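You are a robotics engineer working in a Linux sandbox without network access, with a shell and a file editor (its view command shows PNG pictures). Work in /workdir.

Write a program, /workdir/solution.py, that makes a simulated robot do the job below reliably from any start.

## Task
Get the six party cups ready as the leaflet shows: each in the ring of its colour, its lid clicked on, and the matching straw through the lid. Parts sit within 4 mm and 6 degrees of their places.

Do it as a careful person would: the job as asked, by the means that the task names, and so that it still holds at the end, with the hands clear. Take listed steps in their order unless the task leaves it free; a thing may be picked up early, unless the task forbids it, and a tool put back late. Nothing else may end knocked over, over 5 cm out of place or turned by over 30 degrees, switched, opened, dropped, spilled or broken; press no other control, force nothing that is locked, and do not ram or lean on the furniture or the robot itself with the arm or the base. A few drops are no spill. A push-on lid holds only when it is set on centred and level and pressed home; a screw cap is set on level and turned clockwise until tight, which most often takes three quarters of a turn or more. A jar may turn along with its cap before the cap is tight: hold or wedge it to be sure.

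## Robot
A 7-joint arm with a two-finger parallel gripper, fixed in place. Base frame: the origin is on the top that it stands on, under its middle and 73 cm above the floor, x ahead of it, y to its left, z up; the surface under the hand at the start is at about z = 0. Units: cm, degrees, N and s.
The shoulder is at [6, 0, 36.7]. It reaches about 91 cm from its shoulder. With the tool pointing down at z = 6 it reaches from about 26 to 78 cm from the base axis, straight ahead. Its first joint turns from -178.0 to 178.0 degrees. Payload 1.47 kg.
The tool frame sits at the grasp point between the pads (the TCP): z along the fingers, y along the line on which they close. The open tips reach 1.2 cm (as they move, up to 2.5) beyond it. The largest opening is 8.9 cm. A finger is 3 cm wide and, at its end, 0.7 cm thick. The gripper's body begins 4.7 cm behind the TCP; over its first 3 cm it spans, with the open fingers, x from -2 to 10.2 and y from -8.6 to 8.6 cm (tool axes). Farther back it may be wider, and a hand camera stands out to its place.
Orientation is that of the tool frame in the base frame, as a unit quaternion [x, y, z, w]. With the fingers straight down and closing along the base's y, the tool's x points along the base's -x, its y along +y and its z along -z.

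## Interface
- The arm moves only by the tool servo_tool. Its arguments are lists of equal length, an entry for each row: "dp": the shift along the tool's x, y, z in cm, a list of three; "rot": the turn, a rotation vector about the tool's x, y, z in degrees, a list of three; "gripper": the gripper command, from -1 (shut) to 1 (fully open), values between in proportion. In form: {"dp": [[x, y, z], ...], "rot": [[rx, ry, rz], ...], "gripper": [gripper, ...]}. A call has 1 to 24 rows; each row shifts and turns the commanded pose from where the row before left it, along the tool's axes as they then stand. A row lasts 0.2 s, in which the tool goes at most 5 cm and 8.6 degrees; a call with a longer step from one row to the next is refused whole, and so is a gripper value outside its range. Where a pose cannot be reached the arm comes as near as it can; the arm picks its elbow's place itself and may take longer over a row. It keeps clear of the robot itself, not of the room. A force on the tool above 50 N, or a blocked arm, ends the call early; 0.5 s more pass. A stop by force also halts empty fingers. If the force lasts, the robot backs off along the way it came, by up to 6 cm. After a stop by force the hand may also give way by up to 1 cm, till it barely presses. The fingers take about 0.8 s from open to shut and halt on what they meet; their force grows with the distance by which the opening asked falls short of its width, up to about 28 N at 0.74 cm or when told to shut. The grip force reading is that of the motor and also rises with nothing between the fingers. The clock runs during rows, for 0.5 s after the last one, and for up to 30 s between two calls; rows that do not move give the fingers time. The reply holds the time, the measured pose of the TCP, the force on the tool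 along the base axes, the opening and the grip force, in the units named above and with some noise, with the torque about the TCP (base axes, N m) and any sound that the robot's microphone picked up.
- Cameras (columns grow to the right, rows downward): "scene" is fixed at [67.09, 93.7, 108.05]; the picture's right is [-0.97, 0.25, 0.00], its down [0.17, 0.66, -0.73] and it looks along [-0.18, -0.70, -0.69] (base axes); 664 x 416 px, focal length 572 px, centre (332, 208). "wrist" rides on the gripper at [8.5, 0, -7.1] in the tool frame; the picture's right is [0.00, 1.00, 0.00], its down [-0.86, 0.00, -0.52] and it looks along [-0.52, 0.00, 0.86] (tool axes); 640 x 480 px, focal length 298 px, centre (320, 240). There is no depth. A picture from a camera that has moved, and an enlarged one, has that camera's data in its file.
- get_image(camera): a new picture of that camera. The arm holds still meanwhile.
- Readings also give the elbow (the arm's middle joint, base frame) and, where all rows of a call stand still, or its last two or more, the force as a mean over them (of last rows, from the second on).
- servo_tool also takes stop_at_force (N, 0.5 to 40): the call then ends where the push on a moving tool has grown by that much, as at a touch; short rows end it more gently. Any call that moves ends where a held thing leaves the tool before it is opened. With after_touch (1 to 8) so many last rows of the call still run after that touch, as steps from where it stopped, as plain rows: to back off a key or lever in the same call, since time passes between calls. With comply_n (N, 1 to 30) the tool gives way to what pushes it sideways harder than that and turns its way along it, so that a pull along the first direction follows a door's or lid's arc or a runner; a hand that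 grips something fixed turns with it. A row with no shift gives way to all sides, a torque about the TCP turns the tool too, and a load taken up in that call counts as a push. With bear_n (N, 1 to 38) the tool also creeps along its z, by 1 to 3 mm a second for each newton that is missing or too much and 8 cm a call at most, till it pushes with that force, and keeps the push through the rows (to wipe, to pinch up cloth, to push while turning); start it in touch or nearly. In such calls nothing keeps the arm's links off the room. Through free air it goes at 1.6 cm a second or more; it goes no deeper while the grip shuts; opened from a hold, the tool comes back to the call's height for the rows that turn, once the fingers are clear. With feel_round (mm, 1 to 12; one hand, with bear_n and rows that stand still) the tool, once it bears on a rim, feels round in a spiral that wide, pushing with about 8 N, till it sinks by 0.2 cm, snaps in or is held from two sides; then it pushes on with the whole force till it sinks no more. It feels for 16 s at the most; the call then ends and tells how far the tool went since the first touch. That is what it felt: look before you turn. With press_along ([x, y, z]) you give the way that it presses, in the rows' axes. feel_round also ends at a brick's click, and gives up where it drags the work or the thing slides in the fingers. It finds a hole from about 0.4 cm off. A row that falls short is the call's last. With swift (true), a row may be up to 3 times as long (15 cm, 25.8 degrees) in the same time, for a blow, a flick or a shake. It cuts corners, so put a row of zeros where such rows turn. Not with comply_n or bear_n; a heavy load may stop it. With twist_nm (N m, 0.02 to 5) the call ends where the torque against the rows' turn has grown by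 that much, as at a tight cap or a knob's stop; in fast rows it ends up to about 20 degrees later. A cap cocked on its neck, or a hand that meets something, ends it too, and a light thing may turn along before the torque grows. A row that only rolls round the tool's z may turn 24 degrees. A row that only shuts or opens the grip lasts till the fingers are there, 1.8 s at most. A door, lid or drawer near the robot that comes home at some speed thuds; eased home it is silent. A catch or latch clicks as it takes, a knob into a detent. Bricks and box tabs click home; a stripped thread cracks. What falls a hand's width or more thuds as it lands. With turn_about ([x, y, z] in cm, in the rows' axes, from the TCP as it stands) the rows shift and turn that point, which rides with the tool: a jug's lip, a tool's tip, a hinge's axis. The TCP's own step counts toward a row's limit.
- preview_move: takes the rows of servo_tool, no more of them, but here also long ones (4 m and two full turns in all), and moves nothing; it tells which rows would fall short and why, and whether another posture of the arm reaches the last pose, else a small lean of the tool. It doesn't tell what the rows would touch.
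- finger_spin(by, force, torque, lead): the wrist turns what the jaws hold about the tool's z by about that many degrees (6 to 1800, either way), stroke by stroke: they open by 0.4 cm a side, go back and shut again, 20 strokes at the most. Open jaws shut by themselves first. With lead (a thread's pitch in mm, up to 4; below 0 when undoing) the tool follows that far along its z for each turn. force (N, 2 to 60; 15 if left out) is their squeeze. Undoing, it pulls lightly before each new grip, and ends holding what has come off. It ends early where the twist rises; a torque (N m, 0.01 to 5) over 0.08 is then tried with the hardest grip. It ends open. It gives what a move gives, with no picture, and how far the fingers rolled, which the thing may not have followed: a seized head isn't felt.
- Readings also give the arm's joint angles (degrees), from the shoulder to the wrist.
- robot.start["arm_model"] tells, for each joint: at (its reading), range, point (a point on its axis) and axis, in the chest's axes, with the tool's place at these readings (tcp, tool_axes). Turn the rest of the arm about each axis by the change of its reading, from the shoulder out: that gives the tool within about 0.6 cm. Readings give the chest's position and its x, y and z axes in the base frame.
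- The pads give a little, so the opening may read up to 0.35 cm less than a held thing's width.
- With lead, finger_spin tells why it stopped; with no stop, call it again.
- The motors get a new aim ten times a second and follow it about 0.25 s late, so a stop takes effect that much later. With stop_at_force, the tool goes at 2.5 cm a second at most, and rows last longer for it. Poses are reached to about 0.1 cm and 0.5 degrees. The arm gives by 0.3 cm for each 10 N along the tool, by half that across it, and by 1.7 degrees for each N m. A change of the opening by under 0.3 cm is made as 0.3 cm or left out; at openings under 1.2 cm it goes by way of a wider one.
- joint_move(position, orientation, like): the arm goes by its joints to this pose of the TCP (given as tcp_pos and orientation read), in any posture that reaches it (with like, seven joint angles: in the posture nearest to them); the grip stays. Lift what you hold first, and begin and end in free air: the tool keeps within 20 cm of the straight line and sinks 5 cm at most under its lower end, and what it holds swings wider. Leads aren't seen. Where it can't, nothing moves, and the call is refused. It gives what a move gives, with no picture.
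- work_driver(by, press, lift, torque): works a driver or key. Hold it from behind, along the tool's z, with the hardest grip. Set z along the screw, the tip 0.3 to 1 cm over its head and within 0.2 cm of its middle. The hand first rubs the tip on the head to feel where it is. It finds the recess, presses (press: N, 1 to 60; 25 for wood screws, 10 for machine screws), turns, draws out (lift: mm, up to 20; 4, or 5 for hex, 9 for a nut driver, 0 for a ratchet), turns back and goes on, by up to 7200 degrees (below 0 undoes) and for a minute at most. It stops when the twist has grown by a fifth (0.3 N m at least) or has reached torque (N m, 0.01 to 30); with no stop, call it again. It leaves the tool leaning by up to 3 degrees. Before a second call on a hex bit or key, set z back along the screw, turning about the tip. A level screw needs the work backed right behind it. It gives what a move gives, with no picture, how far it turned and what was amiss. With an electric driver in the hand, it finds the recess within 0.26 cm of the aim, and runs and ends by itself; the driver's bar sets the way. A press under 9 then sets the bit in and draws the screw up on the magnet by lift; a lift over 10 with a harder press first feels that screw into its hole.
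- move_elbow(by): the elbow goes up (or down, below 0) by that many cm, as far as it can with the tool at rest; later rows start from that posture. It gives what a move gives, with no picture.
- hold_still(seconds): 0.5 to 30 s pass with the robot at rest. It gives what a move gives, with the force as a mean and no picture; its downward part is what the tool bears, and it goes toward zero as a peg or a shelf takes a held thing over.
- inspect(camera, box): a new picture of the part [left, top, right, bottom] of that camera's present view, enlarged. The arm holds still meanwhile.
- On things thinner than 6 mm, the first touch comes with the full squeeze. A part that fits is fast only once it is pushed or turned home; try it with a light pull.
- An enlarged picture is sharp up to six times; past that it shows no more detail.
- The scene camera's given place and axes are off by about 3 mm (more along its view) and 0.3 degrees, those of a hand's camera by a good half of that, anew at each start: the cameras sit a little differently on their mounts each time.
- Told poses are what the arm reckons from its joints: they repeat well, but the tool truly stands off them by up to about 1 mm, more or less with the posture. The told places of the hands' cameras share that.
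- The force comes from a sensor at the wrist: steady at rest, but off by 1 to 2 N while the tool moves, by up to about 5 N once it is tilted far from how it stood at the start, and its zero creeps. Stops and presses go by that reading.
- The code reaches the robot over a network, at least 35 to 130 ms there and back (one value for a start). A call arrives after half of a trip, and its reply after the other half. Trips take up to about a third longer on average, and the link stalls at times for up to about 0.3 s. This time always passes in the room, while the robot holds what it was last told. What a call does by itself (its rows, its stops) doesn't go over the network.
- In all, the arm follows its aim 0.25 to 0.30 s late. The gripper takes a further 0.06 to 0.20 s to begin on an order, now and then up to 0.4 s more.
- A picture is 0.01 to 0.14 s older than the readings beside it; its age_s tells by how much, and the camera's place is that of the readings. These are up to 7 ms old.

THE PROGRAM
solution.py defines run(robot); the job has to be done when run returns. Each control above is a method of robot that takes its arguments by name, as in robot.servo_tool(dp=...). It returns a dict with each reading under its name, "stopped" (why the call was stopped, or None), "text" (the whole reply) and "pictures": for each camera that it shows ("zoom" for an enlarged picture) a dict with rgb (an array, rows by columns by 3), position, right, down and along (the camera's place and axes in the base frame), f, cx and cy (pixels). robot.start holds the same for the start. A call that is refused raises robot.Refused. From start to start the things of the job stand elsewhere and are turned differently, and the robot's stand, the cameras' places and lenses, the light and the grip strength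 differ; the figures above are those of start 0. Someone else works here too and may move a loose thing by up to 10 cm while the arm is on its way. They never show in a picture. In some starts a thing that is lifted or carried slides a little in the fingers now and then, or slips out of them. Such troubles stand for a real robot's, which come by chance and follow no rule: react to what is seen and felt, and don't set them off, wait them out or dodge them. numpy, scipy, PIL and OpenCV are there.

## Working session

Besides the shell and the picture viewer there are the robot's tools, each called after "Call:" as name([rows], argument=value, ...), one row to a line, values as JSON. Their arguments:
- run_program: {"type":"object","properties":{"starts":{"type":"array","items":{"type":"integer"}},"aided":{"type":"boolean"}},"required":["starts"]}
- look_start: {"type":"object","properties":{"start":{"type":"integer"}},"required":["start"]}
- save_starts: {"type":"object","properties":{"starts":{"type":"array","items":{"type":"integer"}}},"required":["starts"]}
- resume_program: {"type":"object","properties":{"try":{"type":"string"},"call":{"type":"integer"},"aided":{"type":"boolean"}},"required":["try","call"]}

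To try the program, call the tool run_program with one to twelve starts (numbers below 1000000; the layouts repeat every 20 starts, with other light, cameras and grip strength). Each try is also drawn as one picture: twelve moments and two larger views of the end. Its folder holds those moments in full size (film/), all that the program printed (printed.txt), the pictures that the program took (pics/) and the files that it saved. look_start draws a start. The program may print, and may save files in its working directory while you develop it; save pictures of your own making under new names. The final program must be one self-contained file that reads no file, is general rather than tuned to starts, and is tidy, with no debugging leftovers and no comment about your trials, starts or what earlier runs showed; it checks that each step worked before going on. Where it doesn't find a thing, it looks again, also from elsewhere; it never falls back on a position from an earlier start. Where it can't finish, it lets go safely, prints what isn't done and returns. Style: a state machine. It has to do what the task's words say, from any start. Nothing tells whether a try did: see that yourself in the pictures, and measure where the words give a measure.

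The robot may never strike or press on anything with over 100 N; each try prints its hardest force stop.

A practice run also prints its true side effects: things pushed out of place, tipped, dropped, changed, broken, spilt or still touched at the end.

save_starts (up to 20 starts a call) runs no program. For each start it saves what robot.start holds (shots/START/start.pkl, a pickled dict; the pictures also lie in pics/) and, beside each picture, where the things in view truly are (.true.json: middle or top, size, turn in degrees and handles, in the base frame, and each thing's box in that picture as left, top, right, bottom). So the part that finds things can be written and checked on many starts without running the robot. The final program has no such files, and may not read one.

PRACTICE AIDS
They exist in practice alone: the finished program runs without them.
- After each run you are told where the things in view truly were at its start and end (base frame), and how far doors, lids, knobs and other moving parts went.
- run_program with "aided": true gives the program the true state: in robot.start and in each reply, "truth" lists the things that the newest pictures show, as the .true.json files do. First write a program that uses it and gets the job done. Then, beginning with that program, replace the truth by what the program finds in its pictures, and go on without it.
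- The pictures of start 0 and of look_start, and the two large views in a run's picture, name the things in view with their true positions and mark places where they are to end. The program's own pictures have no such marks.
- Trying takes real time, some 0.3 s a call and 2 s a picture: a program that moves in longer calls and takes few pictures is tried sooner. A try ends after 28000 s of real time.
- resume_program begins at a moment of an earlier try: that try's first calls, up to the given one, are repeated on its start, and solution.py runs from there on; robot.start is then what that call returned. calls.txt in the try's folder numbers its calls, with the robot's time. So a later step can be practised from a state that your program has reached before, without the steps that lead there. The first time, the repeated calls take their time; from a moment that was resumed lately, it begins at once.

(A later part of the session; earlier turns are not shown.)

```bash
cd /workdir; cat src/c_parts.py
```

```text
# ---------------------------------------------------------------- cups, lids and straws

def cone_edges(view, part, low, high, count, colour, contrast, pale=0.0):
    """Edges of a cone between two (height, radius) pairs: the two sides, then per end its outline
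    and the arc that crosses the cone itself."""
    (h0, r0), (h1, r1) = low, high
    slope = (r1 - r0) / (h1 - h0)
    eye = view.eye.p - part.foot
    eye_height = eye @ part.axis
    toward = eye - eye_height * part.axis
    cosine = (r0 + slope * (eye_height - h0)) / max(np.linalg.norm(toward), 1e-6)
    toward = unit(toward)
    sideways = np.cross(part.axis, toward)
    shares = np.linspace(0.06, 0.94, 17)
    edges = []
    for side in (1, -1):
        c = np.clip(cosine, -1, 1)
        radial = c * toward + side * np.sqrt(1 - c * c) * sideways
        points = part.at(h0 + shares * (h1 - h0)) + np.outer(r0 + shares * (r1 - r0), radial)
        every = np.ones((len(points), 1))
        edges.append(Edge(points, every * (part.axis + slope * radial), every * radial,
                          np.full(len(points), abs(cosine) < 0.97), colour, True, contrast, pale))
    for (height, radius), end in ((low, -1), (high, 1)):
        points, along, radial = circle(part.at(height), part.axis, radius, count)
        front = radial @ toward > cosine
        faced = end * (eye_height - height) > 0
        off = radial if faced else np.tile(end * part.axis, (count, 1))
        edges.append(Edge(points, along, off, front != faced, colour, True, contrast, pale))
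        edges.append(Edge(points, along, radial, front & faced, colour, False, contrast, pale))
    return edges


def cup_edges(view, cup):
    """A cup's outline, its mouth, and as much of its floor as shows through the mouth."""
    height = (view.eye.p - cup.foot) @ cup.axis
    from_above = unit(view.eye.p - cup.top) @ cup.axis > 0.1
    edges = cone_edges(view, cup, (0, CUP_FOOT), (CUP_HEIGHT, CUP_RIM), 48, cup.colour, 0.06, 0.7)
    points, along, radial = circle(cup.top, cup.axis, CUP_RIM - CUP_WALL, 48)
    edges[-1] = Edge(points, along, -radial, np.full(48, from_above), cup.colour, False, 0.06)
    edges[-2].shown &= view.scale(cup.top) > 20 or not from_above
    points, along, radial = circle(cup.at(CUP_FLOOR[1]), cup.axis, CUP_FLOOR[0], 36)
    at_mouth = points + (view.eye.p - points) * (CUP_HEIGHT - CUP_FLOOR[1]) / max(height - CUP_FLOOR[1], 1.0)
    shown = from_above & (np.linalg.norm(at_mouth - cup.top, axis=1) < CUP_RIM - CUP_WALL - 0.12)
    return edges + [Edge(points, along, radial, shown, None, False, 0.025)]


def lid_edges(view, lid):
    """The circles of a lid's profile. Each shows where a face that ends there is turned to the camera."""
    normals = unit(np.diff(LID_PROFILE, axis=0)[:, ::-1] * [1, -1])
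    edges = []
    for index, (radius, height) in list(enumerate(LID_PROFILE))[1:]:
        points, along, radial = circle(lid.at(height), lid.axis, radius, 48 if radius > HUB_RADIUS else 20)
        sight = unit(view.eye.p - points)
        facing = np.c_[np.sum(sight * radial, 1), sight @ lid.axis] @ normals[index - 1:index + 1].T
        shown = (facing.min(1) if (radius, height) == (HUB_RADIUS, LID_DISC) else facing.max(1)) > 0.12
        if radius > HUB_RADIUS:
            climb = (np.linspace(LID_DISC + 0.01, LID_HEIGHT, 5)[:, None] - height) / np.maximum(sight @ lid.axis, 0.05)
            passing = np.cross(points + climb[..., None] * sight - lid.foot, lid.axis)
            shown &= np.linalg.norm(passing, axis=2).min(0) > HUB_RADIUS + 0.15
        if HUB_RADIUS > radius > 0.6 and view.scale(lid.top) < 14:
            shown[:] = False
        edges.append(Edge(points, along, radial, shown, None, False, 0.03 if radius > HUB_RADIUS else 0.02))
    return edges


def straw_edges(view, straw, swell):
    """A straw's outline and its dark mouths. It may look wider than it is by swell."""
    edges = cone_edges(view, straw, (0, STRAW_RADIUS + swell), (STRAW_LENGTH, STRAW_RADIUS + swell), 8, straw.colour, 0.06, 0.4)[:2]
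    ends = cone_edges(view, straw, (0, STRAW_RADIUS), (STRAW_LENGTH, STRAW_RADIUS), 64, straw.colour, 0.06, 0.35)
    for centre, out, outline in ((straw.foot, -straw.axis, ends[2]), (straw.top, straw.axis, ends[4])):
        sight = unit(view.eye.p - centre)
        points, along, radial = circle(centre, straw.axis, STRAW_BORE, 64)
        lengthwise = np.abs(radial @ unit(sight - (sight @ out) * out)) > 0.6
        outline.shown &= lengthwise & (sight @ out < 0.3)
        edges += [outline, Edge(points[::2], along[::2], radial[::2], lengthwise[::2] & (sight @ out >= 0.3), None, False, 0.04, rising=True)]
    return edges


def part_edges(view, part, swell=0.0):
    if part.kind == "straw":
        return straw_edges(view, part, swell)
    return cup_edges(view, part) if part.kind == "cup" else lid_edges(view, part)


def part_hull(part):
    low, high, length = {"cup": (CUP_FOOT, CUP_RIM, CUP_HEIGHT), "lid": (LID_RADIUS, LID_RADIUS, LID_DISC),
                         "straw": (STRAW_RADIUS, STRAW_RADIUS, STRAW_LENGTH)}[part.kind]
    return np.vstack([circle(part.foot, part.axis, low, 24)[0], circle(part.at(length), part.axis, high, 24)[0]])


def fit_part(views, guess, spread, tilt, spans, pivot=None, frame=np.eye(3), others=(), floor=None):
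    """Refine a part's pose.

    Its point at the height pivot may shift by about spread along the frame's axes, and its axis may
    swing by about tilt. Other parts may hide it, and so does all that lies under the height floor.
    """
    pivot = guess.length / 2 if pivot is None else pivot
    swings = np.array(across(guess.axis))

    def at(x):
        axis = unit(guess.axis + np.radians(x[3:5]) @ swings)
        return guess.placed(guess.at(pivot) + frame @ x[:3] - pivot * axis, axis)

    def shape(x, view):
        return part_edges(view, at(x), *x[5:])

    def visible(x, view):
        edges = shape(x, view)
        for edge in edges:
            if floor is not None:
                edge.shown = edge.shown & (edge.points[:, 2] > floor)
            if others:
                edge.shown = edge.shown & ~hidden_by(view, edge.points, others)
        return edges

    spreads = np.r_[np.broadcast_to(spread, 3), tilt, tilt, [0.1] * (guess.kind == "straw")]
    x, score = fit_edges(views, shape, 0 * spreads, spreads, spans, visible=visible)
    part = at(x)
    part.score = score
    return part


def pixels(view, part, spans):
    """Search spans given in cm, as pixels at a part."""
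    return np.maximum(np.array(spans) * view.scale(part.middle), 2)


def fit_held(view, guess):
    """How a part sits in the fingers, where it may have swung or slid."""
    tool, straw = view.tool, guess.kind == "straw"
    pivot = float(np.clip((tool.to_base(1.2 * EZ) - guess.foot) @ guess.axis, 0, guess.length))
    spread, tilt, spans = ((0.15, 0.1, 0.3), 3, (0.35, 0.2, 0, 0)) if straw else ((0.4, 0.15, 0.4), 4, (0.6, 0.35, 0.2, 0, 0))

    def refit(part):
        return fit_part([view], part, spread, tilt, pixels(view, part, spans), pivot, tool.R)

    def swings(part, axis, angles):
        return [part.swung(part.top if straw else part.at(pivot), angle * axis) for angle in angles]

    def slides(part, way, lengths):
        return [part.placed(part.foot + length * way, part.axis) for length in lengths]

    def better(best, starts):
        rival = max(map(refit, starts), key=lambda part: part.score)
        return max(refit(rival), rival, key=lambda part: part.score) if rival.score > best.score + 0.08 else best

    best, closing = refit(guess), tool.R[:, 1]
    sideways = unit(np.cross(guess.axis, closing))
    if straw:
        best = better(best, swings(guess, closing, np.arange(-30, 31, 2.5)))
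        sight, lengths = unit(view.eye.p - best.foot), np.arange(-1.2, 3.7, 0.4)
        feet = best.foot + np.outer(lengths, sight) / max(sight @ best.axis, 0.5)
        return better(best, [best.placed(foot, top - foot) for foot, top in zip(feet, best.at(STRAW_LENGTH + lengths))])
    best = better(best, swings(guess, closing, (-30, -20, -10, 10, 20, 30)))
    shifts = (-1.6, -0.8, 0.8, 1.6)
    return better(best, slides(best, best.axis, shifts) + slides(best, sideways, shifts) + swings(best, sideways, (-10, 10)))


def enters(view, straw, lid):
    """Whether a straw shows right up to a lid's hole, and not on the white hub beyond it."""
    toward = unit((view.eye.p - lid.top) * [1, 1, 0])
    above, beyond = (sample(view.hsv, view.project(lid.top + np.outer(steps, way)))[:, 1]
                     for steps, way in ((np.linspace(0, 1.6, 8), straw.axis), ((1.05, 1.15, 1.25), toward)))
    return above.min() > 0.5 * np.median(above) > beyond.mean() - 0.04


def peaks(response, least, spacing, most):
    """Indices of the highest separate peaks of a map."""
    size = 2 * int(spacing) + 1
    top = (response >= cv2.dilate(response, np.ones((size, size), np.uint8))) & (response > least)
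    return sorted(zip(*np.nonzero(top)), key=lambda index: -response[index])[:most]


def distinct(parts, spacing):
    """The best of each group of fits that lie at one place."""
    kept = []
    for part in sorted(parts, key=lambda part: -part.score):
        if all(np.linalg.norm(part.middle - other.middle) > spacing for other in kept):
            kept.append(part)
    return kept


def colour_fill(view, part):
    """The share of a part's visible outline that has its colour."""
    inside = view.outline([part_hull(part)]) * view.free
    for colour in COLOURS:
        if colour != part.colour:
            inside = inside * (1 - view.shade(colour))
    return float((inside * view.shade(part.colour)).sum() / max(inside.sum(), 1))


def blobs(view, colour, thickness, ignore=None):
    """The middle and the area of each patch of a colour that is thicker than this, in pixels."""
    mask = np.uint8(view.shade(colour) * view.free > 0.5)
    if ignore is not None:
        mask &= 1 - ignore
    mask = cv2.morphologyEx(mask, cv2.MORPH_CLOSE, disc_kernel(0.15 * view.f / view.eye.p[2]))
    mask = cv2.morphologyEx(mask, cv2.MORPH_OPEN, disc_kernel(thickness / 2))
    moments = [cv2.moments(cv2.convexHull(c)) for c in cv2.findContours(mask, cv2.RETR_EXTERNAL, cv2.CHAIN_APPROX_SIMPLE)[0]]
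    return [(np.array([m["m10"], m["m01"]]) / m["m00"] + 0.5, m["m00"]) for m in moments if m["m00"] > 60]


def detect_cups(view, colour, ignore=None):
    """Cups of a colour that stand on the table."""
    cups = []
    for centroid, area in blobs(view, colour, 0.7 * view.f / view.eye.p[2], ignore):
        middle = view.on_level(centroid, 5.6)
        if reach(middle) < 105 and 12 < area / view.scale(middle) ** 2 < 90:
            guess = Part("cup", colour, np.r_[middle[:2], 0.5], EZ)
            cup = fit_part([view], guess, (1.5, 1.5, 0.15), 8, pixels(view, guess, (1.3, 0.8, 0.4, 0.2, 0)))
            cup.score *= float(ramp(colour_fill(view, cup), 0.4, 0.75))
            cups.append(cup)
    return cups


def lid_response(view, grid, step):
    """How much the picture looks like a white disc with a dark hole at each point of a level grid."""
    white = np.log(cv2.GaussianBlur(view.rgb.min(2), (0, 0), 0.8) + 0.02)
    uv = view.project(grid)
    free = sample(view.free, uv)
    level = sample(white, uv) * free

    def mean(inner, outer):
        kernel = annulus(inner, outer, step)
        return convolve(level, kernel) / np.maximum(convolve(free, kernel), 0.05)

    disc = mean(2.0, 2.9)
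    hole = sample(white, view.project(grid + (LID_HEIGHT - LID_DISC - 0.15) * EZ))
    hole = cv2.erode(hole, np.ones((3, 3), np.uint8))
    grey = convolve(sample(view.shade("grey"), uv), annulus(0, 2.8, step))
    return (np.clip(disc - mean(3.3, 4.0), 0, 0.6) * np.clip(disc - hole + 0.1, 0, 0.6) * ramp(grey, 0.5, 0.8)
            * (convolve(free, annulus(0, 3.4, step)) > 0.75)).astype(np.float32)


def detect_lids(view, centre, half, foot=MAT_TOP, others=(), most=9):
    """Lids that lie right side up at about this height, in a square round a point."""
    step = 0.3
    grid = level_grid(centre, half + 4, step, foot + LID_DISC)
    lids = []
    for index in peaks(lid_response(view, grid, step), 0.03, 2 / step, most):
        guess = Part("lid", None, np.r_[grid[index][:2], foot], EZ)
        if unit(view.eye.p - guess.foot)[2] > 0.6:
            lids.append(fit_part([view], guess, (0.6, 0.6, 0.1), 4, pixels(view, guess, (0.45, 0.3, 0, 0)), others=others))
    return lids


def straw_response(views, colour, grid, foot=MAT_TOP, floor=RACK_TOP):
    """How much the pictures look as if a straw of this colour stood at each point of a level grid."""
    top = foot + STRAW_LENGTH
    probes = [(z, 1.0) for z in np.linspace(floor + 0.4, top - 0.2, 10)] + [(top + 1.6, -0.7), (floor - 1.8, -0.7)]
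    hits, seen = 0, 0
    for view in views:
        thin = cv2.dilate(view.streaks(colour, 1.6 * view.f / max(view.eye.p[2] - top, 10)), disc_kernel(1))
        for z, weight in probes:
            uv = view.project(grid + z * EZ)
            free = sample(view.free, uv)
            hits = hits + weight * free * sample(thin, uv)
            seen = seen + max(weight, 0) * free
    return cv2.GaussianBlur((hits / (seen + 3)).astype(np.float32), (0, 0), 0.7)


def search_rack(views, centre, half, step=0.35):
    """The row of six straws: the rack's pose, with its yaw leading away from the robot, and the straws."""
    grid = level_grid(centre, half, step, 0.0)
    responses = np.array([straw_response(views, colour, grid) for colour in COLOURS])
    places = (np.arange(6) - 2.5) * RACK_PITCH
    anyone = cv2.dilate(responses.max(0), disc_kernel(1))
    rack = Fixture(np.asarray(centre[:2], float), 0.0)
    for yaw in range(0, 180, 2):
        total = sum(shifted(anyone, place * heading(yaw + 90) / step) for place in places) / 6
        peak = np.unravel_index(total.argmax(), total.shape)
        if total[peak] > rack.score:
            rack = Fixture(grid[peak][:2], yaw if heading(yaw) @ (grid[peak] - SHOULDER) > 0 else yaw - 180, total[peak])
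    masks = [np.linalg.norm(grid - rack.at(0, place, 0), axis=2) < 1.2 for place in places]
    merits = np.array([[(response * mask).max() for mask in masks] for response in responses])
    straws = []
    for row, column in zip(*linear_sum_assignment(-merits)):
        peak = np.unravel_index((responses[row] * masks[column] + 1e-3 * masks[column]).argmax(), anyone.shape)
        straws.append(Part("straw", COLOURS[row], grid[peak] + MAT_TOP * EZ, EZ, float(merits[row, column])))
    return rack, straws


# ---------------------------------------------------------------- parts that lie anyhow

def on_table(point):
    return reach(point) < 100 and -1.0 < point[2] < 20


def fit_anyhow(views, guesses, others):
    """The best of some guesses at a part, fitted to those pictures that show it."""
    fits = []
    for guess in guesses:
        showing = [view for view in views if view.sees(part_hull(guess)).mean() > 0.5]
        if len(showing) > 1:
            near = [other for other in others if apart(other.middle, guess.middle) < 16]
            rough = fit_part(showing, guess, 1.0, 12, pixels(showing[0], guess, (1.2, 0.8, 0.5, 0.3)), others=near)
            fits.append(fit_part(showing, rough, 0.5, 6, pixels(showing[0], guess, (0.4, 0.25, 0, 0)), others=near))
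            if guess.colour:
                fits[-1].score *= float(ramp(np.median([colour_fill(view, fits[-1]) for view in showing]), 0.3, 0.65))
    return [max(fits, key=lambda part: part.score)] if fits else []


def find_cups(views, colour, others):
    """Cups of a colour in any pose, from where the lines of sight to its patches cross."""
    sights = [(view, unit(view.ray(centroid))) for view in views
              for centroid, _ in blobs(view, colour, 1.6 * view.f / view.eye.p[2])]
    crossings = []
    for (one, a), (other, b) in combinations(sights, 2):
        if one is not other and angle_between(a, b) > 8:
            s, t = np.linalg.lstsq(np.c_[a, -b], other.eye.p - one.eye.p, rcond=None)[0]
            ends = np.array([one.eye.p + s * a, other.eye.p + t * b])
            miss = np.linalg.norm(ends[0] - ends[1])
            if miss < 2.5 and on_table(ends.mean(0)):
                crossings.append(Part("cup", colour, ends.mean(0) - CUP_HEIGHT / 2 * EZ, EZ, -miss))
    axes = np.array([EZ, -EZ] + [np.cos(rise) * heading(yaw) + np.sin(rise) * EZ
                                 for rise in (-0.5, 0.08, 0.6, 1.1) for yaw in range(0, 360, 15)])
    cups = []
    for crossing in distinct(crossings, 1.5)[:8]:
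        guesses = [crossing.placed(crossing.middle - CUP_HEIGHT / 2 * axis, axis) for axis in axes]
        hulls = crossing.middle + 0.9 * (np.array([part_hull(guess) for guess in guesses]) - crossing.middle)
        cover = sum(sample(view.shade(colour), view.project(hulls)).mean(1) for view in views)
        best = [guesses[index] for index in np.argsort(-cover)[:2]]
        cups += fit_anyhow(views, best + [best[0].flipped(), crossing], others)
    return cups


def find_straws(views, colour, others):
    """Straws of a colour in any pose, from where the planes of sight to its streaks cross."""
    streaks = {view: view.streaks(colour, 2.2 * view.f / view.eye.p[2]) * view.free for view in views}
    planes = []
    for view, streak in streaks.items():
        count, labels, stats, _ = cv2.connectedComponentsWithStats(np.uint8(streak > 0.4))
        for label in 1 + np.argsort(-stats[1:, cv2.CC_STAT_AREA])[:5]:
            line = cv2.fitLine(np.float32(np.argwhere(labels == label)[:, ::-1] + 0.5), cv2.DIST_WELSCH, 3, 0.01, 0.01).ravel()
            planes.append((view, unit(np.cross(view.ray(line[2:]), view.ray(line[2:] + 20 * line[:2])))))
    ticks, window = np.arange(-60, 60, 0.25), np.ones(int(4 * STRAW_LENGTH))
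    guesses = []
    for (one, a), (other, b) in combinations(planes, 2):
        axis = np.cross(a, b)
        if one is not other and np.linalg.norm(axis) > 0.15:
            axis = unit(axis) * np.sign(axis[2])
            point = np.linalg.solve([a, b, axis], [a @ one.eye.p, b @ other.eye.p, axis @ one.on_level(one.centre, 0)])
            cover = sum(sample(streak, view.project(point + np.outer(ticks, axis))) for view, streak in streaks.items())
            sums = np.convolve(cover, window, "valid")
            guesses.append(Part("straw", colour, point + ticks[sums.argmax()] * axis, axis, sums.max()))
    guesses = distinct([guess for guess in guesses if on_table(guess.foot) and on_table(guess.middle)], 1.0)[:3]
    return [straw for guess in guesses for straw in fit_anyhow(views, [guess], others)]


def find_lids(views, centre, half, others):
    """Lids on the table, on the carrier or on its cups, either side up."""
    guesses = []
    for foot in (MAT_TOP, 3.0, CARRIER_TOP, 8.2, RIM_LEVEL, RIM_LEVEL + 2):
        grid = level_grid(centre, half, 0.4, foot + LID_DISC)
        responses = np.sort([lid_response(view, grid, 0.4) for view in views], 0)
        response = cv2.dilate(responses[-1], disc_kernel(1)) * cv2.dilate(responses[-2], disc_kernel(1))
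        response = cv2.GaussianBlur(np.sqrt(response), (0, 0), 1)
        guesses += [Part("lid", None, grid[index] - LID_DISC * EZ, EZ, response[index]) for index in peaks(response, 0.01, 5, 12)]
    known = [other for other in others if other.kind == "lid"]
    guesses = [guess for guess in guesses if all(np.linalg.norm(guess.foot - lid.foot) > 2.8 for lid in known)]
    return [lid for guess in distinct(guesses, 2.0)[:8] for lid in fit_anyhow(views, [guess, guess.flipped()], others)
            if all(np.linalg.norm(lid.foot - other.foot) > 1.5 for other in known)]


# ---------------------------------------------------------------- the leaflet

def leaflet_edge(leaflet, count):
    """The border of the leaflet, a white sheet whose foot is at its centre and that leans toward its yaw."""
    slope = np.radians(LEAFLET_SLOPE)
    way, up = heading(leaflet.yaw + 90), np.cos(slope) * heading(leaflet.yaw) + np.sin(slope) * EZ
    middle = leaflet.at(0, 0, MAT_TOP) + LEAFLET_HEIGHT / 2 * up
    shares = np.linspace(-0.46, 0.46, count)[:, None]
    sides = [(middle + side * depth / 2 * off + shares * length * along, along + 0 * shares, side * off + 0 * shares)
             for along, length, off, depth in ((way, LEAFLET_WIDTH, up, LEAFLET_HEIGHT), (up, LEAFLET_HEIGHT, way, LEAFLET_WIDTH))
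             for side in (1, -1)]
    return Edge(*(np.vstack(column) for column in zip(*sides)), np.ones(4 * count, bool), "grey", False, 0.04)


def search_leaflet(views, rack):
    """The leaflet stands at the back of the table, about in line with the rack."""
    behind, aside = np.meshgrid(np.arange(-4, 24, 0.8), np.arange(-60, 60, 0.8))
    grid = rack.at(behind[..., None], aside[..., None], 0)
    whites = [np.log(cv2.GaussianBlur(view.rgb.min(2), (0, 0), 1.0) + 0.02) for view in views]
    best = Fixture(rack.centre, rack.yaw)
    for yaw in rack.yaw + np.arange(-12, 13, 2):
        border = leaflet_edge(Fixture(np.zeros(2), yaw), 7)
        total, seen = 0, 0
        for view, white in zip(views, whites):
            inner, outer = (view.project(grid[:, :, None] + border.points + side * border.off) for side in (-0.6, 0.6))
            free = sample(view.free, inner) * sample(view.free, outer)
            step = np.clip(sample(white, inner) - sample(white, outer), -0.3, 0.3) * sample(view.shade("grey"), inner)
            total, seen = total + (free * step).sum(2), seen + free.sum(2)
        response = total / (seen + 30)
        peak = np.unravel_index(response.argmax(), response.shape)
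        if response[peak] > best.score:
            best = Fixture(grid[peak][:2], yaw, response[peak])
    x, score = fit_edges(views, lambda x, view: [leaflet_edge(Fixture(x[:2], x[2]), 24)],
                         np.r_[best.centre, best.yaw], (1, 1, 3), (8, 5, 3), pixel=1.0)
    return Fixture(x[:2], x[2], score)
```

```bash
cd /workdir; cat src/d_plan.py src/e_scene.py
```

```text
# ---------------------------------------------------------------- the arm and what it may hit

class Arm:
    """The arm's kinematics, for many poses at once, in the posture with the elbow up."""

    def __init__(self, start):
        model = start["arm_model"]
        chest = Pose(np.array(start["chest position"]), np.array(start["chest axes"]).T)
        self.rest = np.array(model["at"])
        self.points = chest.to_base(model["point"])
        self.axes = unit(np.array(model["axis"]) @ chest.R.T)
        self.tool = Pose(chest.to_base(model["tcp"]), chest.R @ np.array(model["tool_axes"]).T)
        self.skews = np.array([np.cross(np.eye(3), axis) for axis in self.axes])

    def forward(self, joints):
        """The tool's poses, and a point on each joint's axis with that axis."""
        R, shift = np.tile(np.eye(3), (len(joints), 1, 1)), np.zeros((len(joints), 3))
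        points, axes = [], []
        for point, axis, skew, angle in zip(self.points, self.axes, self.skews, np.radians(joints - self.rest).T):
            points.append(R @ point + shift)
            axes.append(R @ axis)
            R = R @ (np.eye(3) + np.sin(angle)[:, None, None] * skew + (1 - np.cos(angle))[:, None, None] * (skew @ skew))
            shift = points[-1] - R @ point
        return Pose(R @ self.tool.p + shift, R @ self.tool.R), np.stack(points, 1), np.stack(axes, 1)

    def solve(self, poses):
        """Joint angles, joint places and strain for these poses; the strain is endless out of reach."""
        polar = to_polar(poses)
        joints = np.tile([0.0, 10, 0, 120, 0, 50, 0], (len(polar), 1))
        joints[:, 0], joints[:, 6] = polar[:, 1], -polar[:, 3]
        ease = np.array([1, 1, 0.1, 1, 1, 1, 1])
        for _ in range(16):
            tool, points, axes = self.forward(joints)
            miss = np.hstack([poses.p - tool.p, 20 * np.radians(turn_of(poses.R @ tool.R.swapaxes(1, 2)))])
            slopes = np.concatenate([np.cross(axes, tool.p[:, None] - points), 20 * axes], 2) * ease[:, None]
            step = np.degrees(slopes @ np.linalg.solve(slopes.swapaxes(1, 2) @ slopes + np.eye(6), miss[..., None]))[..., 0]
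            joints += ease * step / np.maximum(np.abs(step).max(1, keepdims=True) / 25, 1)
        stretch = np.linalg.norm(points[:, 4] - SHOULDER, axis=1)
        strain = (excess(stretch, 59.5, 63.8) + excess(joints[:, 3], 166, 178) + excess(-joints[:, 1], 45, 65)
                  + excess(np.abs(joints[:, 4]), 30, 110) + excess(np.abs(joints[:, 6]), 140, 170)
                  + excess(np.abs(joints[:, 2]), 5, 40))
        return joints, points, np.where(np.linalg.norm(miss, axis=1) < 0.2, strain, np.inf)


def excess(value, free, limit):
    """A cost that is nil up to free, grows to 2 at the limit and is endless past it."""
    share = np.maximum((value - free) / (limit - free), 0)
    return np.where(share > 1, np.inf, 2 * share ** 2)


def to_polar(poses):
    """Poses as radius and bearing about the first axis, height, the camera's side and the tool's tilt."""
    x, y = (poses.p - SHOULDER)[..., 0], (poses.p - SHOULDER)[..., 1]
    azimuth = np.degrees(np.arctan2(y, x))
    local = turn(np.multiply.outer(-azimuth, EZ)) @ poses.R @ TOOL_DOWN
    up = local[..., 2]
    tilt = unit(np.cross(EZ, up)) * np.degrees(np.arccos(np.clip(up[..., 2:], -1, 1)))
    side = turn_of(turn(-tilt) @ local)[..., 2]
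    return np.stack([np.hypot(x, y), azimuth, poses.p[..., 2], side, tilt[..., 0], tilt[..., 1]], -1)


def from_polar(polar):
    radius, azimuth, z, side, tilt_x, tilt_y = np.moveaxis(np.asarray(polar, float), -1, 0)
    swing = turn(np.multiply.outer(azimuth, EZ))
    tilt = turn(np.stack([tilt_x, tilt_y, 0 * z], -1))
    place = SHOULDER * [1, 1, 0] + radius[..., None] * swing[..., 0] + z[..., None] * EZ
    return Pose(place, swing @ tilt @ turn(np.multiply.outer(side, EZ)) @ TOOL_DOWN)


@dataclass
class Solid:
    """A box of three half sizes, or a cylinder along its z of a radius and a half height."""
    pose: Pose
    half: tuple

    def distance(self, points):
        local = np.abs(self.pose.to_local(points))
        if len(self.half) == 2:
            local = np.stack([np.hypot(local[..., 0], local[..., 1]), local[..., 2]], -1)
        beyond = local - self.half
        return np.linalg.norm(np.maximum(beyond, 0), axis=-1) + np.minimum(beyond.max(-1), 0)


def upright(centre, half, yaw=0.0):
    return Solid(Pose(np.asarray(centre, float), turn(yaw * EZ)), half)


def part_solids(part):
    pieces = {"cup": [(0, CUP_HEIGHT / 2, (CUP_RIM + CUP_FOOT) / 2), (CUP_HEIGHT / 2, CUP_HEIGHT, CUP_RIM)],
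              "lid": [(0, LID_DISC, LID_RADIUS), (LID_DISC, LID_HEIGHT, HUB_RADIUS)],
              "straw": [(0, STRAW_LENGTH, STRAW_RADIUS)]}[part.kind]
    axes = align(EZ, part.axis)
    return [Solid(Pose(part.at((low + high) / 2), axes), (radius, (high - low) / 2)) for low, high, radius in pieces]


STAND = [upright((0.15, 4.2, 8.4), (13.65, 17.3, 1.7)), upright((6, 0, 11.3), (6.8, 1.3)),
         upright((6, 0, 19), (5.8, 9)), upright((6, 0, 35), (8.5, 9)), upright((-10.8, 16.7, 60), (4, 50))]


def hand_balls(gap):
    """Balls (x, y, z, radius) that cover the hand, in the tool frame."""
    tip, half = tip_reach(gap), gap / 2
    finger = [(x, half + 0.4, tip - z, 0.45) for x in (-1.1, 0, 1.1) for z in (0.45, 1.5, 2.5, 3.5)]
    finger += [(x, half + y, tip - z, radius) for x in (-0.6, 0.6)
               for y, z, radius in ((1.1, 4.6, 1.05), (1.8, 5.3, 1.2), (2.6, 6.1, 1.55))]
    finger += [(0, half / 2 + 3.05, tip / 2 - 7.6, 1.8), (0, 2.0, -12, 3.2), (-4.4, 1, -13, 1.7), (-4.4, 1, -15, 1.7)]
    finger += [(0, y, z, 2.25) for y in (1, 3) for z in (-6.7, -9)]
    middle = [(0, 0, z, 4.4) for z in (-14, -17, -21, -25)]
    camera = [(9.1, 0, -8.1, 2.25), (6.8, 0, -10, 1.3), (4.8, 0, -11.6, 1.3)]
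    return np.vstack([finger, np.array(finger) * [1, -1, 1, 1], middle, camera])


def part_balls(part):
    if part.kind == "straw":
        return np.c_[part.at(np.linspace(0.4, STRAW_LENGTH, 16)), np.full(16, 0.45)]
    rings = [(0.45, LID_RADIUS)] if part.kind == "lid" else zip((0.45, 2.3, 4.3, 6.3, 8.1), np.linspace(CUP_FOOT, CUP_RIM, 5))
    centres = np.vstack([circle(part.at(height), part.axis, radius - 0.4, 14)[0] for height, radius in rings])
    return np.c_[centres, np.full(len(centres), 0.45)]


def crowding(poses, balls, solids, wanted, least):
    """For each pose, a cost of the balls' nearness to the solids; endless where they come within least."""
    centres = poses.p[:, None] + balls[:, :3] @ poses.R.swapaxes(1, 2)
    size = (np.linalg.norm(balls[:, :3], axis=1) + balls[:, 3]).max()
    cost = np.zeros(len(centres))
    for solid in solids:
        near = solid.distance(poses.p) < size + wanted
        if near.any():
            cost[near] += excess(-(solid.distance(centres[near]) - balls[:, 3]).min(1), -wanted, -least)
    return cost


# ---------------------------------------------------------------- planning

def nominal_hold(kind, lean, lying=False):
    """A part in the tool frame as it is to be held, with the fingers at this angle to its axis.

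    A straw that lies on something is taken with the pads' lowest corner.
    """
    sine, cosine = np.sin(np.radians(lean)), np.cos(np.radians(lean))
    if kind == "lid":
        aside = np.clip(-2.0 * sine, -0.7, 0.7)
        height, point = LID_DISC + 0.17 + (1.5 - abs(aside)) * abs(sine), (aside, 0, tip_reach(2 * HUB_RADIUS))
    elif kind == "cup":
        height, point = CUP_HEIGHT - 0.6, (0, 0, 0.3)
    elif lying:
        corner = np.array([1.5 * np.sign(lean), 0, tip_reach(2 * STRAW_RADIUS)])
        height, point = STRAW_LENGTH - 1.2, corner - STRAW_RADIUS * np.sign(lean) * np.array([cosine, 0, sine])
    else:
        height, point = STRAW_LENGTH - 1.4, (0, 0, 0.6)
    axis = np.array([sine, 0, -cosine])
    return Part(kind, None, point - height * axis, axis)


def poses_for(held, goal, yaws):
    """Tool poses that make a held part coincide with a goal, with the camera on the side of each yaw."""
    level = align(TOOL_DOWN @ held.axis, EZ) @ TOOL_DOWN
    R = align(EZ, goal.axis) @ turn(np.multiply.outer(yaws, EZ)) @ level
    return Pose(goal.foot - R @ held.foot, R)


def aside_for_look(held, poses):
    """The level shift that brings what is under a held part into the camera's view."""
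    lean = np.degrees(np.arctan2(held.axis[0], -held.axis[2]))
    distance = max({"cup": 3.5, "lid": 4.0, "straw": 2.0}[held.kind] + lean / 11, 0)
    return -distance * unit(np.cross(poses.R[..., 1], -EZ))


def straight(start, end, step=3.5):
    """Poses along a straight line, without the first, with shorter steps at both ends."""
    swing = turn_of(end.R @ start.R.T)
    shares = eased(max(np.linalg.norm(end.p - start.p) / step, np.linalg.norm(swing) / 7))
    return Pose(start.p + np.outer(shares, end.p - start.p), turn(np.outer(shares, swing)) @ start.R)


def eased(steps):
    count = int(np.ceil(steps))
    weights = np.r_[0.5, np.ones(count - 1), 0.5] if count > 1 else np.ones(1)
    return np.cumsum(weights) / weights.sum()


def polar_path(corners):
    """Poses along the lines between polar corners, without the first."""
    rows = []
    for start, end in zip(corners, corners[1:]):
        change = end - start
        length = np.linalg.norm([change[0], np.radians(change[1]) * max(start[0], end[0]), change[2]])
        swing = abs(change[1] + change[3]) + np.linalg.norm(change[4:]) + abs(change[1]) * np.radians(np.hypot(*end[4:]) + np.hypot(*start[4:]))
        if length > 0.01 or swing > 0.01 or not rows:
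            rows.append(start + np.outer(eased(max(length / 3.8, swing / 7.5)), change))
    return from_polar(np.vstack(rows))


@dataclass
class Grasp:
    """How to take a part: the hold, the tool's pose, the way out, and whether the tips go down to what it lies on."""
    part: Part
    hold: Part
    pose: Pose
    way_out: np.ndarray
    grounded: bool
    cost: float

    def follow(self, seen):
        """Adapt to a better measure of the part's pose."""
        R = align(self.pose.R @ self.hold.axis, seen.axis) @ self.pose.R
        self.pose = Pose(seen.foot - R @ self.hold.foot, R)


class Planner:
    """Chooses grasps, viewpoints and routes that the arm reaches with room to spare."""

    def __init__(self, arm, scene):
        self.arm, self.scene = arm, scene
        self.chance = np.random.default_rng(0)
        self.whim = 0.0

    def strain(self, poses):
        """The cost of the arm's posture, and of its forearm's nearness to the tall things."""
        _, points, strain = self.arm.solve(poses)
        forearm = np.stack([points[:, 3] + share * (points[:, 4] - points[:, 3]) for share in (0.4, 0.7, 1.0)], 1)
        for solid in self.scene.furniture():
            strain = strain + excess(-solid.distance(forearm).min(1), -9.0, -6.0)
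        return strain

    def side_cost(self, poses):
        return 0.12 * (to_polar(poses)[:, 3] / 90) ** 2 + self.whim * self.chance.random(len(poses.p))

    def grasp_at(self, part, lean, grounded, solids):
        """The best grasp of a part at this lean."""
        hold = nominal_hold(part.kind, lean, grounded)
        yaws = np.degrees(np.arctan2(part.axis[1], part.axis[0])) + np.arange(0, 360, 7.5)
        poses = poses_for(hold, part, yaws)
        hand, checked = hand_balls(OPENING[part.kind]), poses.moved(0.7 * grounded * EZ)
        cost = np.max([crowding(checked.backed(back), hand, solids, 2.2, 0.3) for back in (0, 2.5, 5, STANDOFF)], 0)
        if part.tilt > 60:
            cost += excess(np.abs(poses.R[:, 2, 1]), 0.0, 0.2 if grounded else 0.7)
        if not np.isfinite(cost.min()):
            return None
        cost += self.side_cost(poses) + self.strain(poses) + self.strain(poses.backed(STANDOFF))
        up, racked = part.axis if part.tilt < 25 else EZ, part.kind == "straw" and part.tilt < 25
        ways = [unit(up - share * (poses.R[..., 2] + up)) for share in ((0.0,) if racked or lean == 0 else (0.0, 1.0, 1.5))]
        loaded = np.vstack([hand_balls(WIDTH[part.kind]), part_balls(hold)])
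        lifts = np.array([np.max([crowding(poses.moved(way * rise), loaded, solids, 2.0, 0.2)
                                  for rise in np.linspace(RACK_TOP + 0.5 if racked else 2.5, STANDOFF, 3)], 0) for way in ways])
        best = int(np.argmin(cost + lifts.min(0)))
        return Grasp(part, hold, poses[best], ways[lifts[:, best].argmin()][best], grounded, float(cost[best] + lifts[:, best].min()))

    def placing(self, held, goal):
        """The best side for the camera while a held part is put at its goal, and the cost of it."""
        yaws = bearing(goal.foot) + np.arange(-165, 166, 7.5)
        poses = poses_for(held, goal, yaws)
        above = poses.moved(self.scene.clear_rise(goal) * EZ)
        look = above.moved(aside_for_look(held, above))
        under = [part for part in self.scene.placed.values() if apart(part.foot, goal.foot) < CUP_RIM]
        hand, solids = hand_balls(OPENING[held.kind]), self.scene.solids(without=under)
        cost = self.side_cost(poses) + np.max([self.strain(each) for each in (poses, above, look)], 0)
        cost += np.max([crowding(each, hand, solids, 2.2, 0.3) for each in (poses, poses.moved(3 * EZ), above, look)], 0)
        cost += crowding(look, part_balls(held), solids, 1.5, 0.5)
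        return yaws[cost.argmin()], float(cost.min())

    def grasp(self, part, goals):
        """The grasp that serves best both for taking a part and for putting it at one of some goals, if any does."""
        solids, fallen = self.scene.solids(without=[part]), part.tilt > 25
        manners = [(part, False)]
        if part.kind == "straw" and fallen:
            manners = [(end, grounded) for end in (part, part.flipped()) for grounded in (False, True)]
        best = None
        for lean in sorted(range(-90, 91, 5) if fallen else range(-60, 61, 5), key=abs):
            for end, grounded in manners:
                price = LEAN_PRICE[part.kind] * (abs(lean) / 20) ** 1.5 + (max(-lean - 25 - 25 * fallen, 0) / 8) ** 2 + grounded
                price += (part.kind == "straw") * 3 * (max(lean - 10, 0) / 10) ** 2
                grasp = None if best and price > best.cost else self.grasp_at(end, lean, grounded, solids)
                if grasp and grasp.cost + price < (best.cost if best else np.inf):
                    grasp.cost += price + min((self.placing(grasp.hold, goal)[1] for goal in goals), default=np.inf)
                    if grasp.cost < (best.cost if best else np.inf):
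                        best = grasp
        return best

    def viewpoint(self, point, distance, side=0.0, lean=0.0, held=None):
        """A pose from which the camera sees a point, as near as can be to this side and lean."""
        sides, leans = (grid.ravel() for grid in np.meshgrid(np.arange(-150, 151, 15), np.arange(-30, 51, 10)))
        R = tool_axes(bearing(point) + sides, leans)
        balls = self.balls(FULL_GAP, held)
        for farther in (0, 5, 10, 16):
            poses = Pose(point - R @ (CAMERA_AT + (distance + farther) * LINE_OF_SIGHT), R)
            cost = ((sides - side) / 70) ** 2 + ((leans - lean) / 22) ** 2 + self.whim * self.chance.random(len(R))
            cost += self.strain(poses) + crowding(poses, balls, self.scene.solids(), 5.0, 2.5)
            if np.isfinite(cost.min()):
                return poses[cost.argmin()]
        raise Trouble("there is no place to look from")

    @staticmethod
    def balls(gap, held):
        return np.vstack([hand_balls(gap), part_balls(held)]) if held else hand_balls(gap)

    def route(self, start, end, gap, held=None):
        """Up, round the robot and down: the lowest such path that keeps well clear."""
        first, last = to_polar(start), to_polar(end)
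        balls, solids = self.balls(gap, held), self.scene.solids()
        ends = min(max(crowding(pose[None], balls, solids, 3.0, -1.0)[0] for pose in (start, end)), 2.0)
        best, best_cost = None, np.inf
        for rise in (None, 0, 3, 6, 10, 14, 19, 25):
            for radii in ((0, 99), (27, 99), (30, 48)):
                corners = [first, last]
                if rise is not None:
                    height = min(max(first[2], last[2]) + rise, max(first[2], last[2], 46))
                    corners[1:1] = [np.r_[np.clip(c[0], *radii), c[1], height, c[3:]] for c in (first, last)]
                path = polar_path(corners)
                dense = Pose(np.vstack([path.p, (path.p[1:] + path.p[:-1]) / 2]), np.vstack([path.R, path.R[1:]]))
                cost = 0.02 * len(path.p) + self.whim * self.chance.random()
                if cost < best_cost:
                    nearness = crowding(dense, balls, solids, 3.0, -1.0)
                    cost += 6 * max(nearness.max() - ends, 0) + 0.6 * nearness.sum()
                if cost < best_cost and np.isfinite(crowding(dense, balls, solids, 1.0, 0.1).max()):
                    cost += self.strain(path).max()
                    if cost < best_cost:
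                        best, best_cost = path, cost
        if best is None:
            raise Trouble("there is no clear route")
        return best


# ---------------------------------------------------------------- what is known of the table

class Scene:
    """The fixtures, the loose parts, and the parts that have been put in the carrier."""

    def __init__(self):
        self.carrier = self.rack = self.leaflet = None
        self.loose, self.homes = [], []
        self.placed, self.lost = {}, {}

    def map(self, views):
        """Find the fixtures and the parts as they stand at the start."""
        self.carrier = fit_carrier(views, search_carrier(views, (35, 0), 50))
        self.rack, straws = search_rack(views, (25, -30), 50)
        self.leaflet = search_leaflet(views, self.rack)
        lids = distinct([lid for view in views for lid in detect_lids(view, self.rack.centre, 35) if lid.score > 0.72], 4)
        cups = []
        for colour in COLOURS:
            found = [cup for view in views for cup in detect_cups(view, colour, self.backdrop(view)) if cup.score > 0.3]
            cups += distinct(found, 3)[:1]
        self.loose = cups + lids[:6] + straws

    def find(self, wanted, views, centre, half):
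        """The likeliest sighting of a part that is not among the known ones, if there is any."""
        if wanted.kind == "lid":
            found = find_lids(views, centre, half, self.parts())
        else:
            found = (find_cups if wanted.kind == "cup" else find_straws)(views, wanted.colour, self.parts())
        found = [part for part in found if part.score > CONVINCING[part.kind] and on_table(part.middle)]
        return max(found, key=lambda part: part.score, default=None)

    def lose(self, part):
        self.loose = [other for other in self.loose if other is not part]
        self.lost[part.name] = part.middle

    def likely_place(self, wanted):
        places = [home.foot for home in self.homes if home.kind == wanted.kind]
        return np.mean(places, 0) if places else self.carrier.at(0, 0, 0)

    def free_homes(self, part):
        """Places where a part of this kind stood at first and where there is room now."""
        room = 2.0 if part.kind == "straw" else 6.5
        return [home for home in self.homes if home.kind == part.kind
                and all(other is part or apart(other.middle, home.foot) > room for other in self.loose)]

    def near(self, part):
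        return [other for other in self.parts() if other is not part and apart(other.middle, part.middle) < 17]

    def ready_for(self, kind, colour):
        return all((under, colour) in self.placed for under in KINDS[:KINDS.index(kind)])

    def goal(self, kind, colour):
        """Where a part belongs, given what already stands under it."""
        height = {"cup": CARRIER_FLOOR, "lid": LID_SEATED, "straw": STRAW_SEATED}[kind]
        under = self.placed.get(({"lid": "cup", "straw": "lid"}.get(kind), colour))
        centre = under.top if under else self.carrier.slot(colour)
        return Part(kind, None if kind == "lid" else colour, np.r_[centre[:2], height], EZ)

    def clear_rise(self, goal):
        """How far above its goal a part hangs while the place is looked at."""
        return {"cup": 10.5, "lid": 5.0, "straw": 17.0}[goal.kind]

    def parts(self):
        return self.loose + list(self.placed.values())

    def move_carrier(self, carrier):
        """Take a new pose of the carrier, with all that stands in it."""
        old, new = (Pose(each.at(0, 0, 0), turn(each.yaw * EZ)) for each in (self.carrier, carrier))
        self.placed = {step: part.seen_from(old).carried_by(new) for step, part in self.placed.items()}
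        self.carrier = carrier

    def backdrop(self, view):
        """A mask of the carrier's top, whose rings have the parts' colours."""
        x, y = CARRIER_HALF
        return view.outline([np.array([self.carrier.at(a, b, CARRIER_TOP) for a in (-x, x) for b in (-y, y)])])

    def furniture(self):
        """The leaflet, the wall behind it and the wall past the rack's far end."""
        if self.leaflet is None:
            return []
        leaflet, slope = self.leaflet, np.radians(LEAFLET_SLOPE)
        depth, height = LEAFLET_HEIGHT * np.cos(slope), LEAFLET_HEIGHT * np.sin(slope)
        sheet = Pose(leaflet.at(depth / 2 + 1, 0, height / 2), turn(leaflet.yaw * EZ) @ turn(-LEAFLET_SLOPE * EY))
        side = np.sign(heading(leaflet.yaw + 90)[:2] @ (self.rack.centre - leaflet.centre))
        return [Solid(sheet, (LEAFLET_HEIGHT / 2 + 0.8, LEAFLET_WIDTH / 2 + 0.5, 1.5)),
                upright(leaflet.at(depth + 20, 0, 0), (20, 200, 200), leaflet.yaw),
                upright(self.rack.at(0, side * 55, 0), (200, 20, 200), self.rack.yaw)]

    def solids(self, without=()):
        solids = STAND + self.furniture() + [upright((0, 0, -20), (200, 200, 20))]
        if self.carrier:
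            solids.append(upright(self.carrier.at(0, 0, 0), CARRIER_HALF + (CARRIER_TOP,), self.carrier.yaw))
        if self.rack:
            solids.append(upright(self.rack.at(0, 0, 0), (1.6, 14.0, RACK_TOP), self.rack.yaw))
        return solids + [solid for part in self.parts() if part not in without for solid in part_solids(part)]
```

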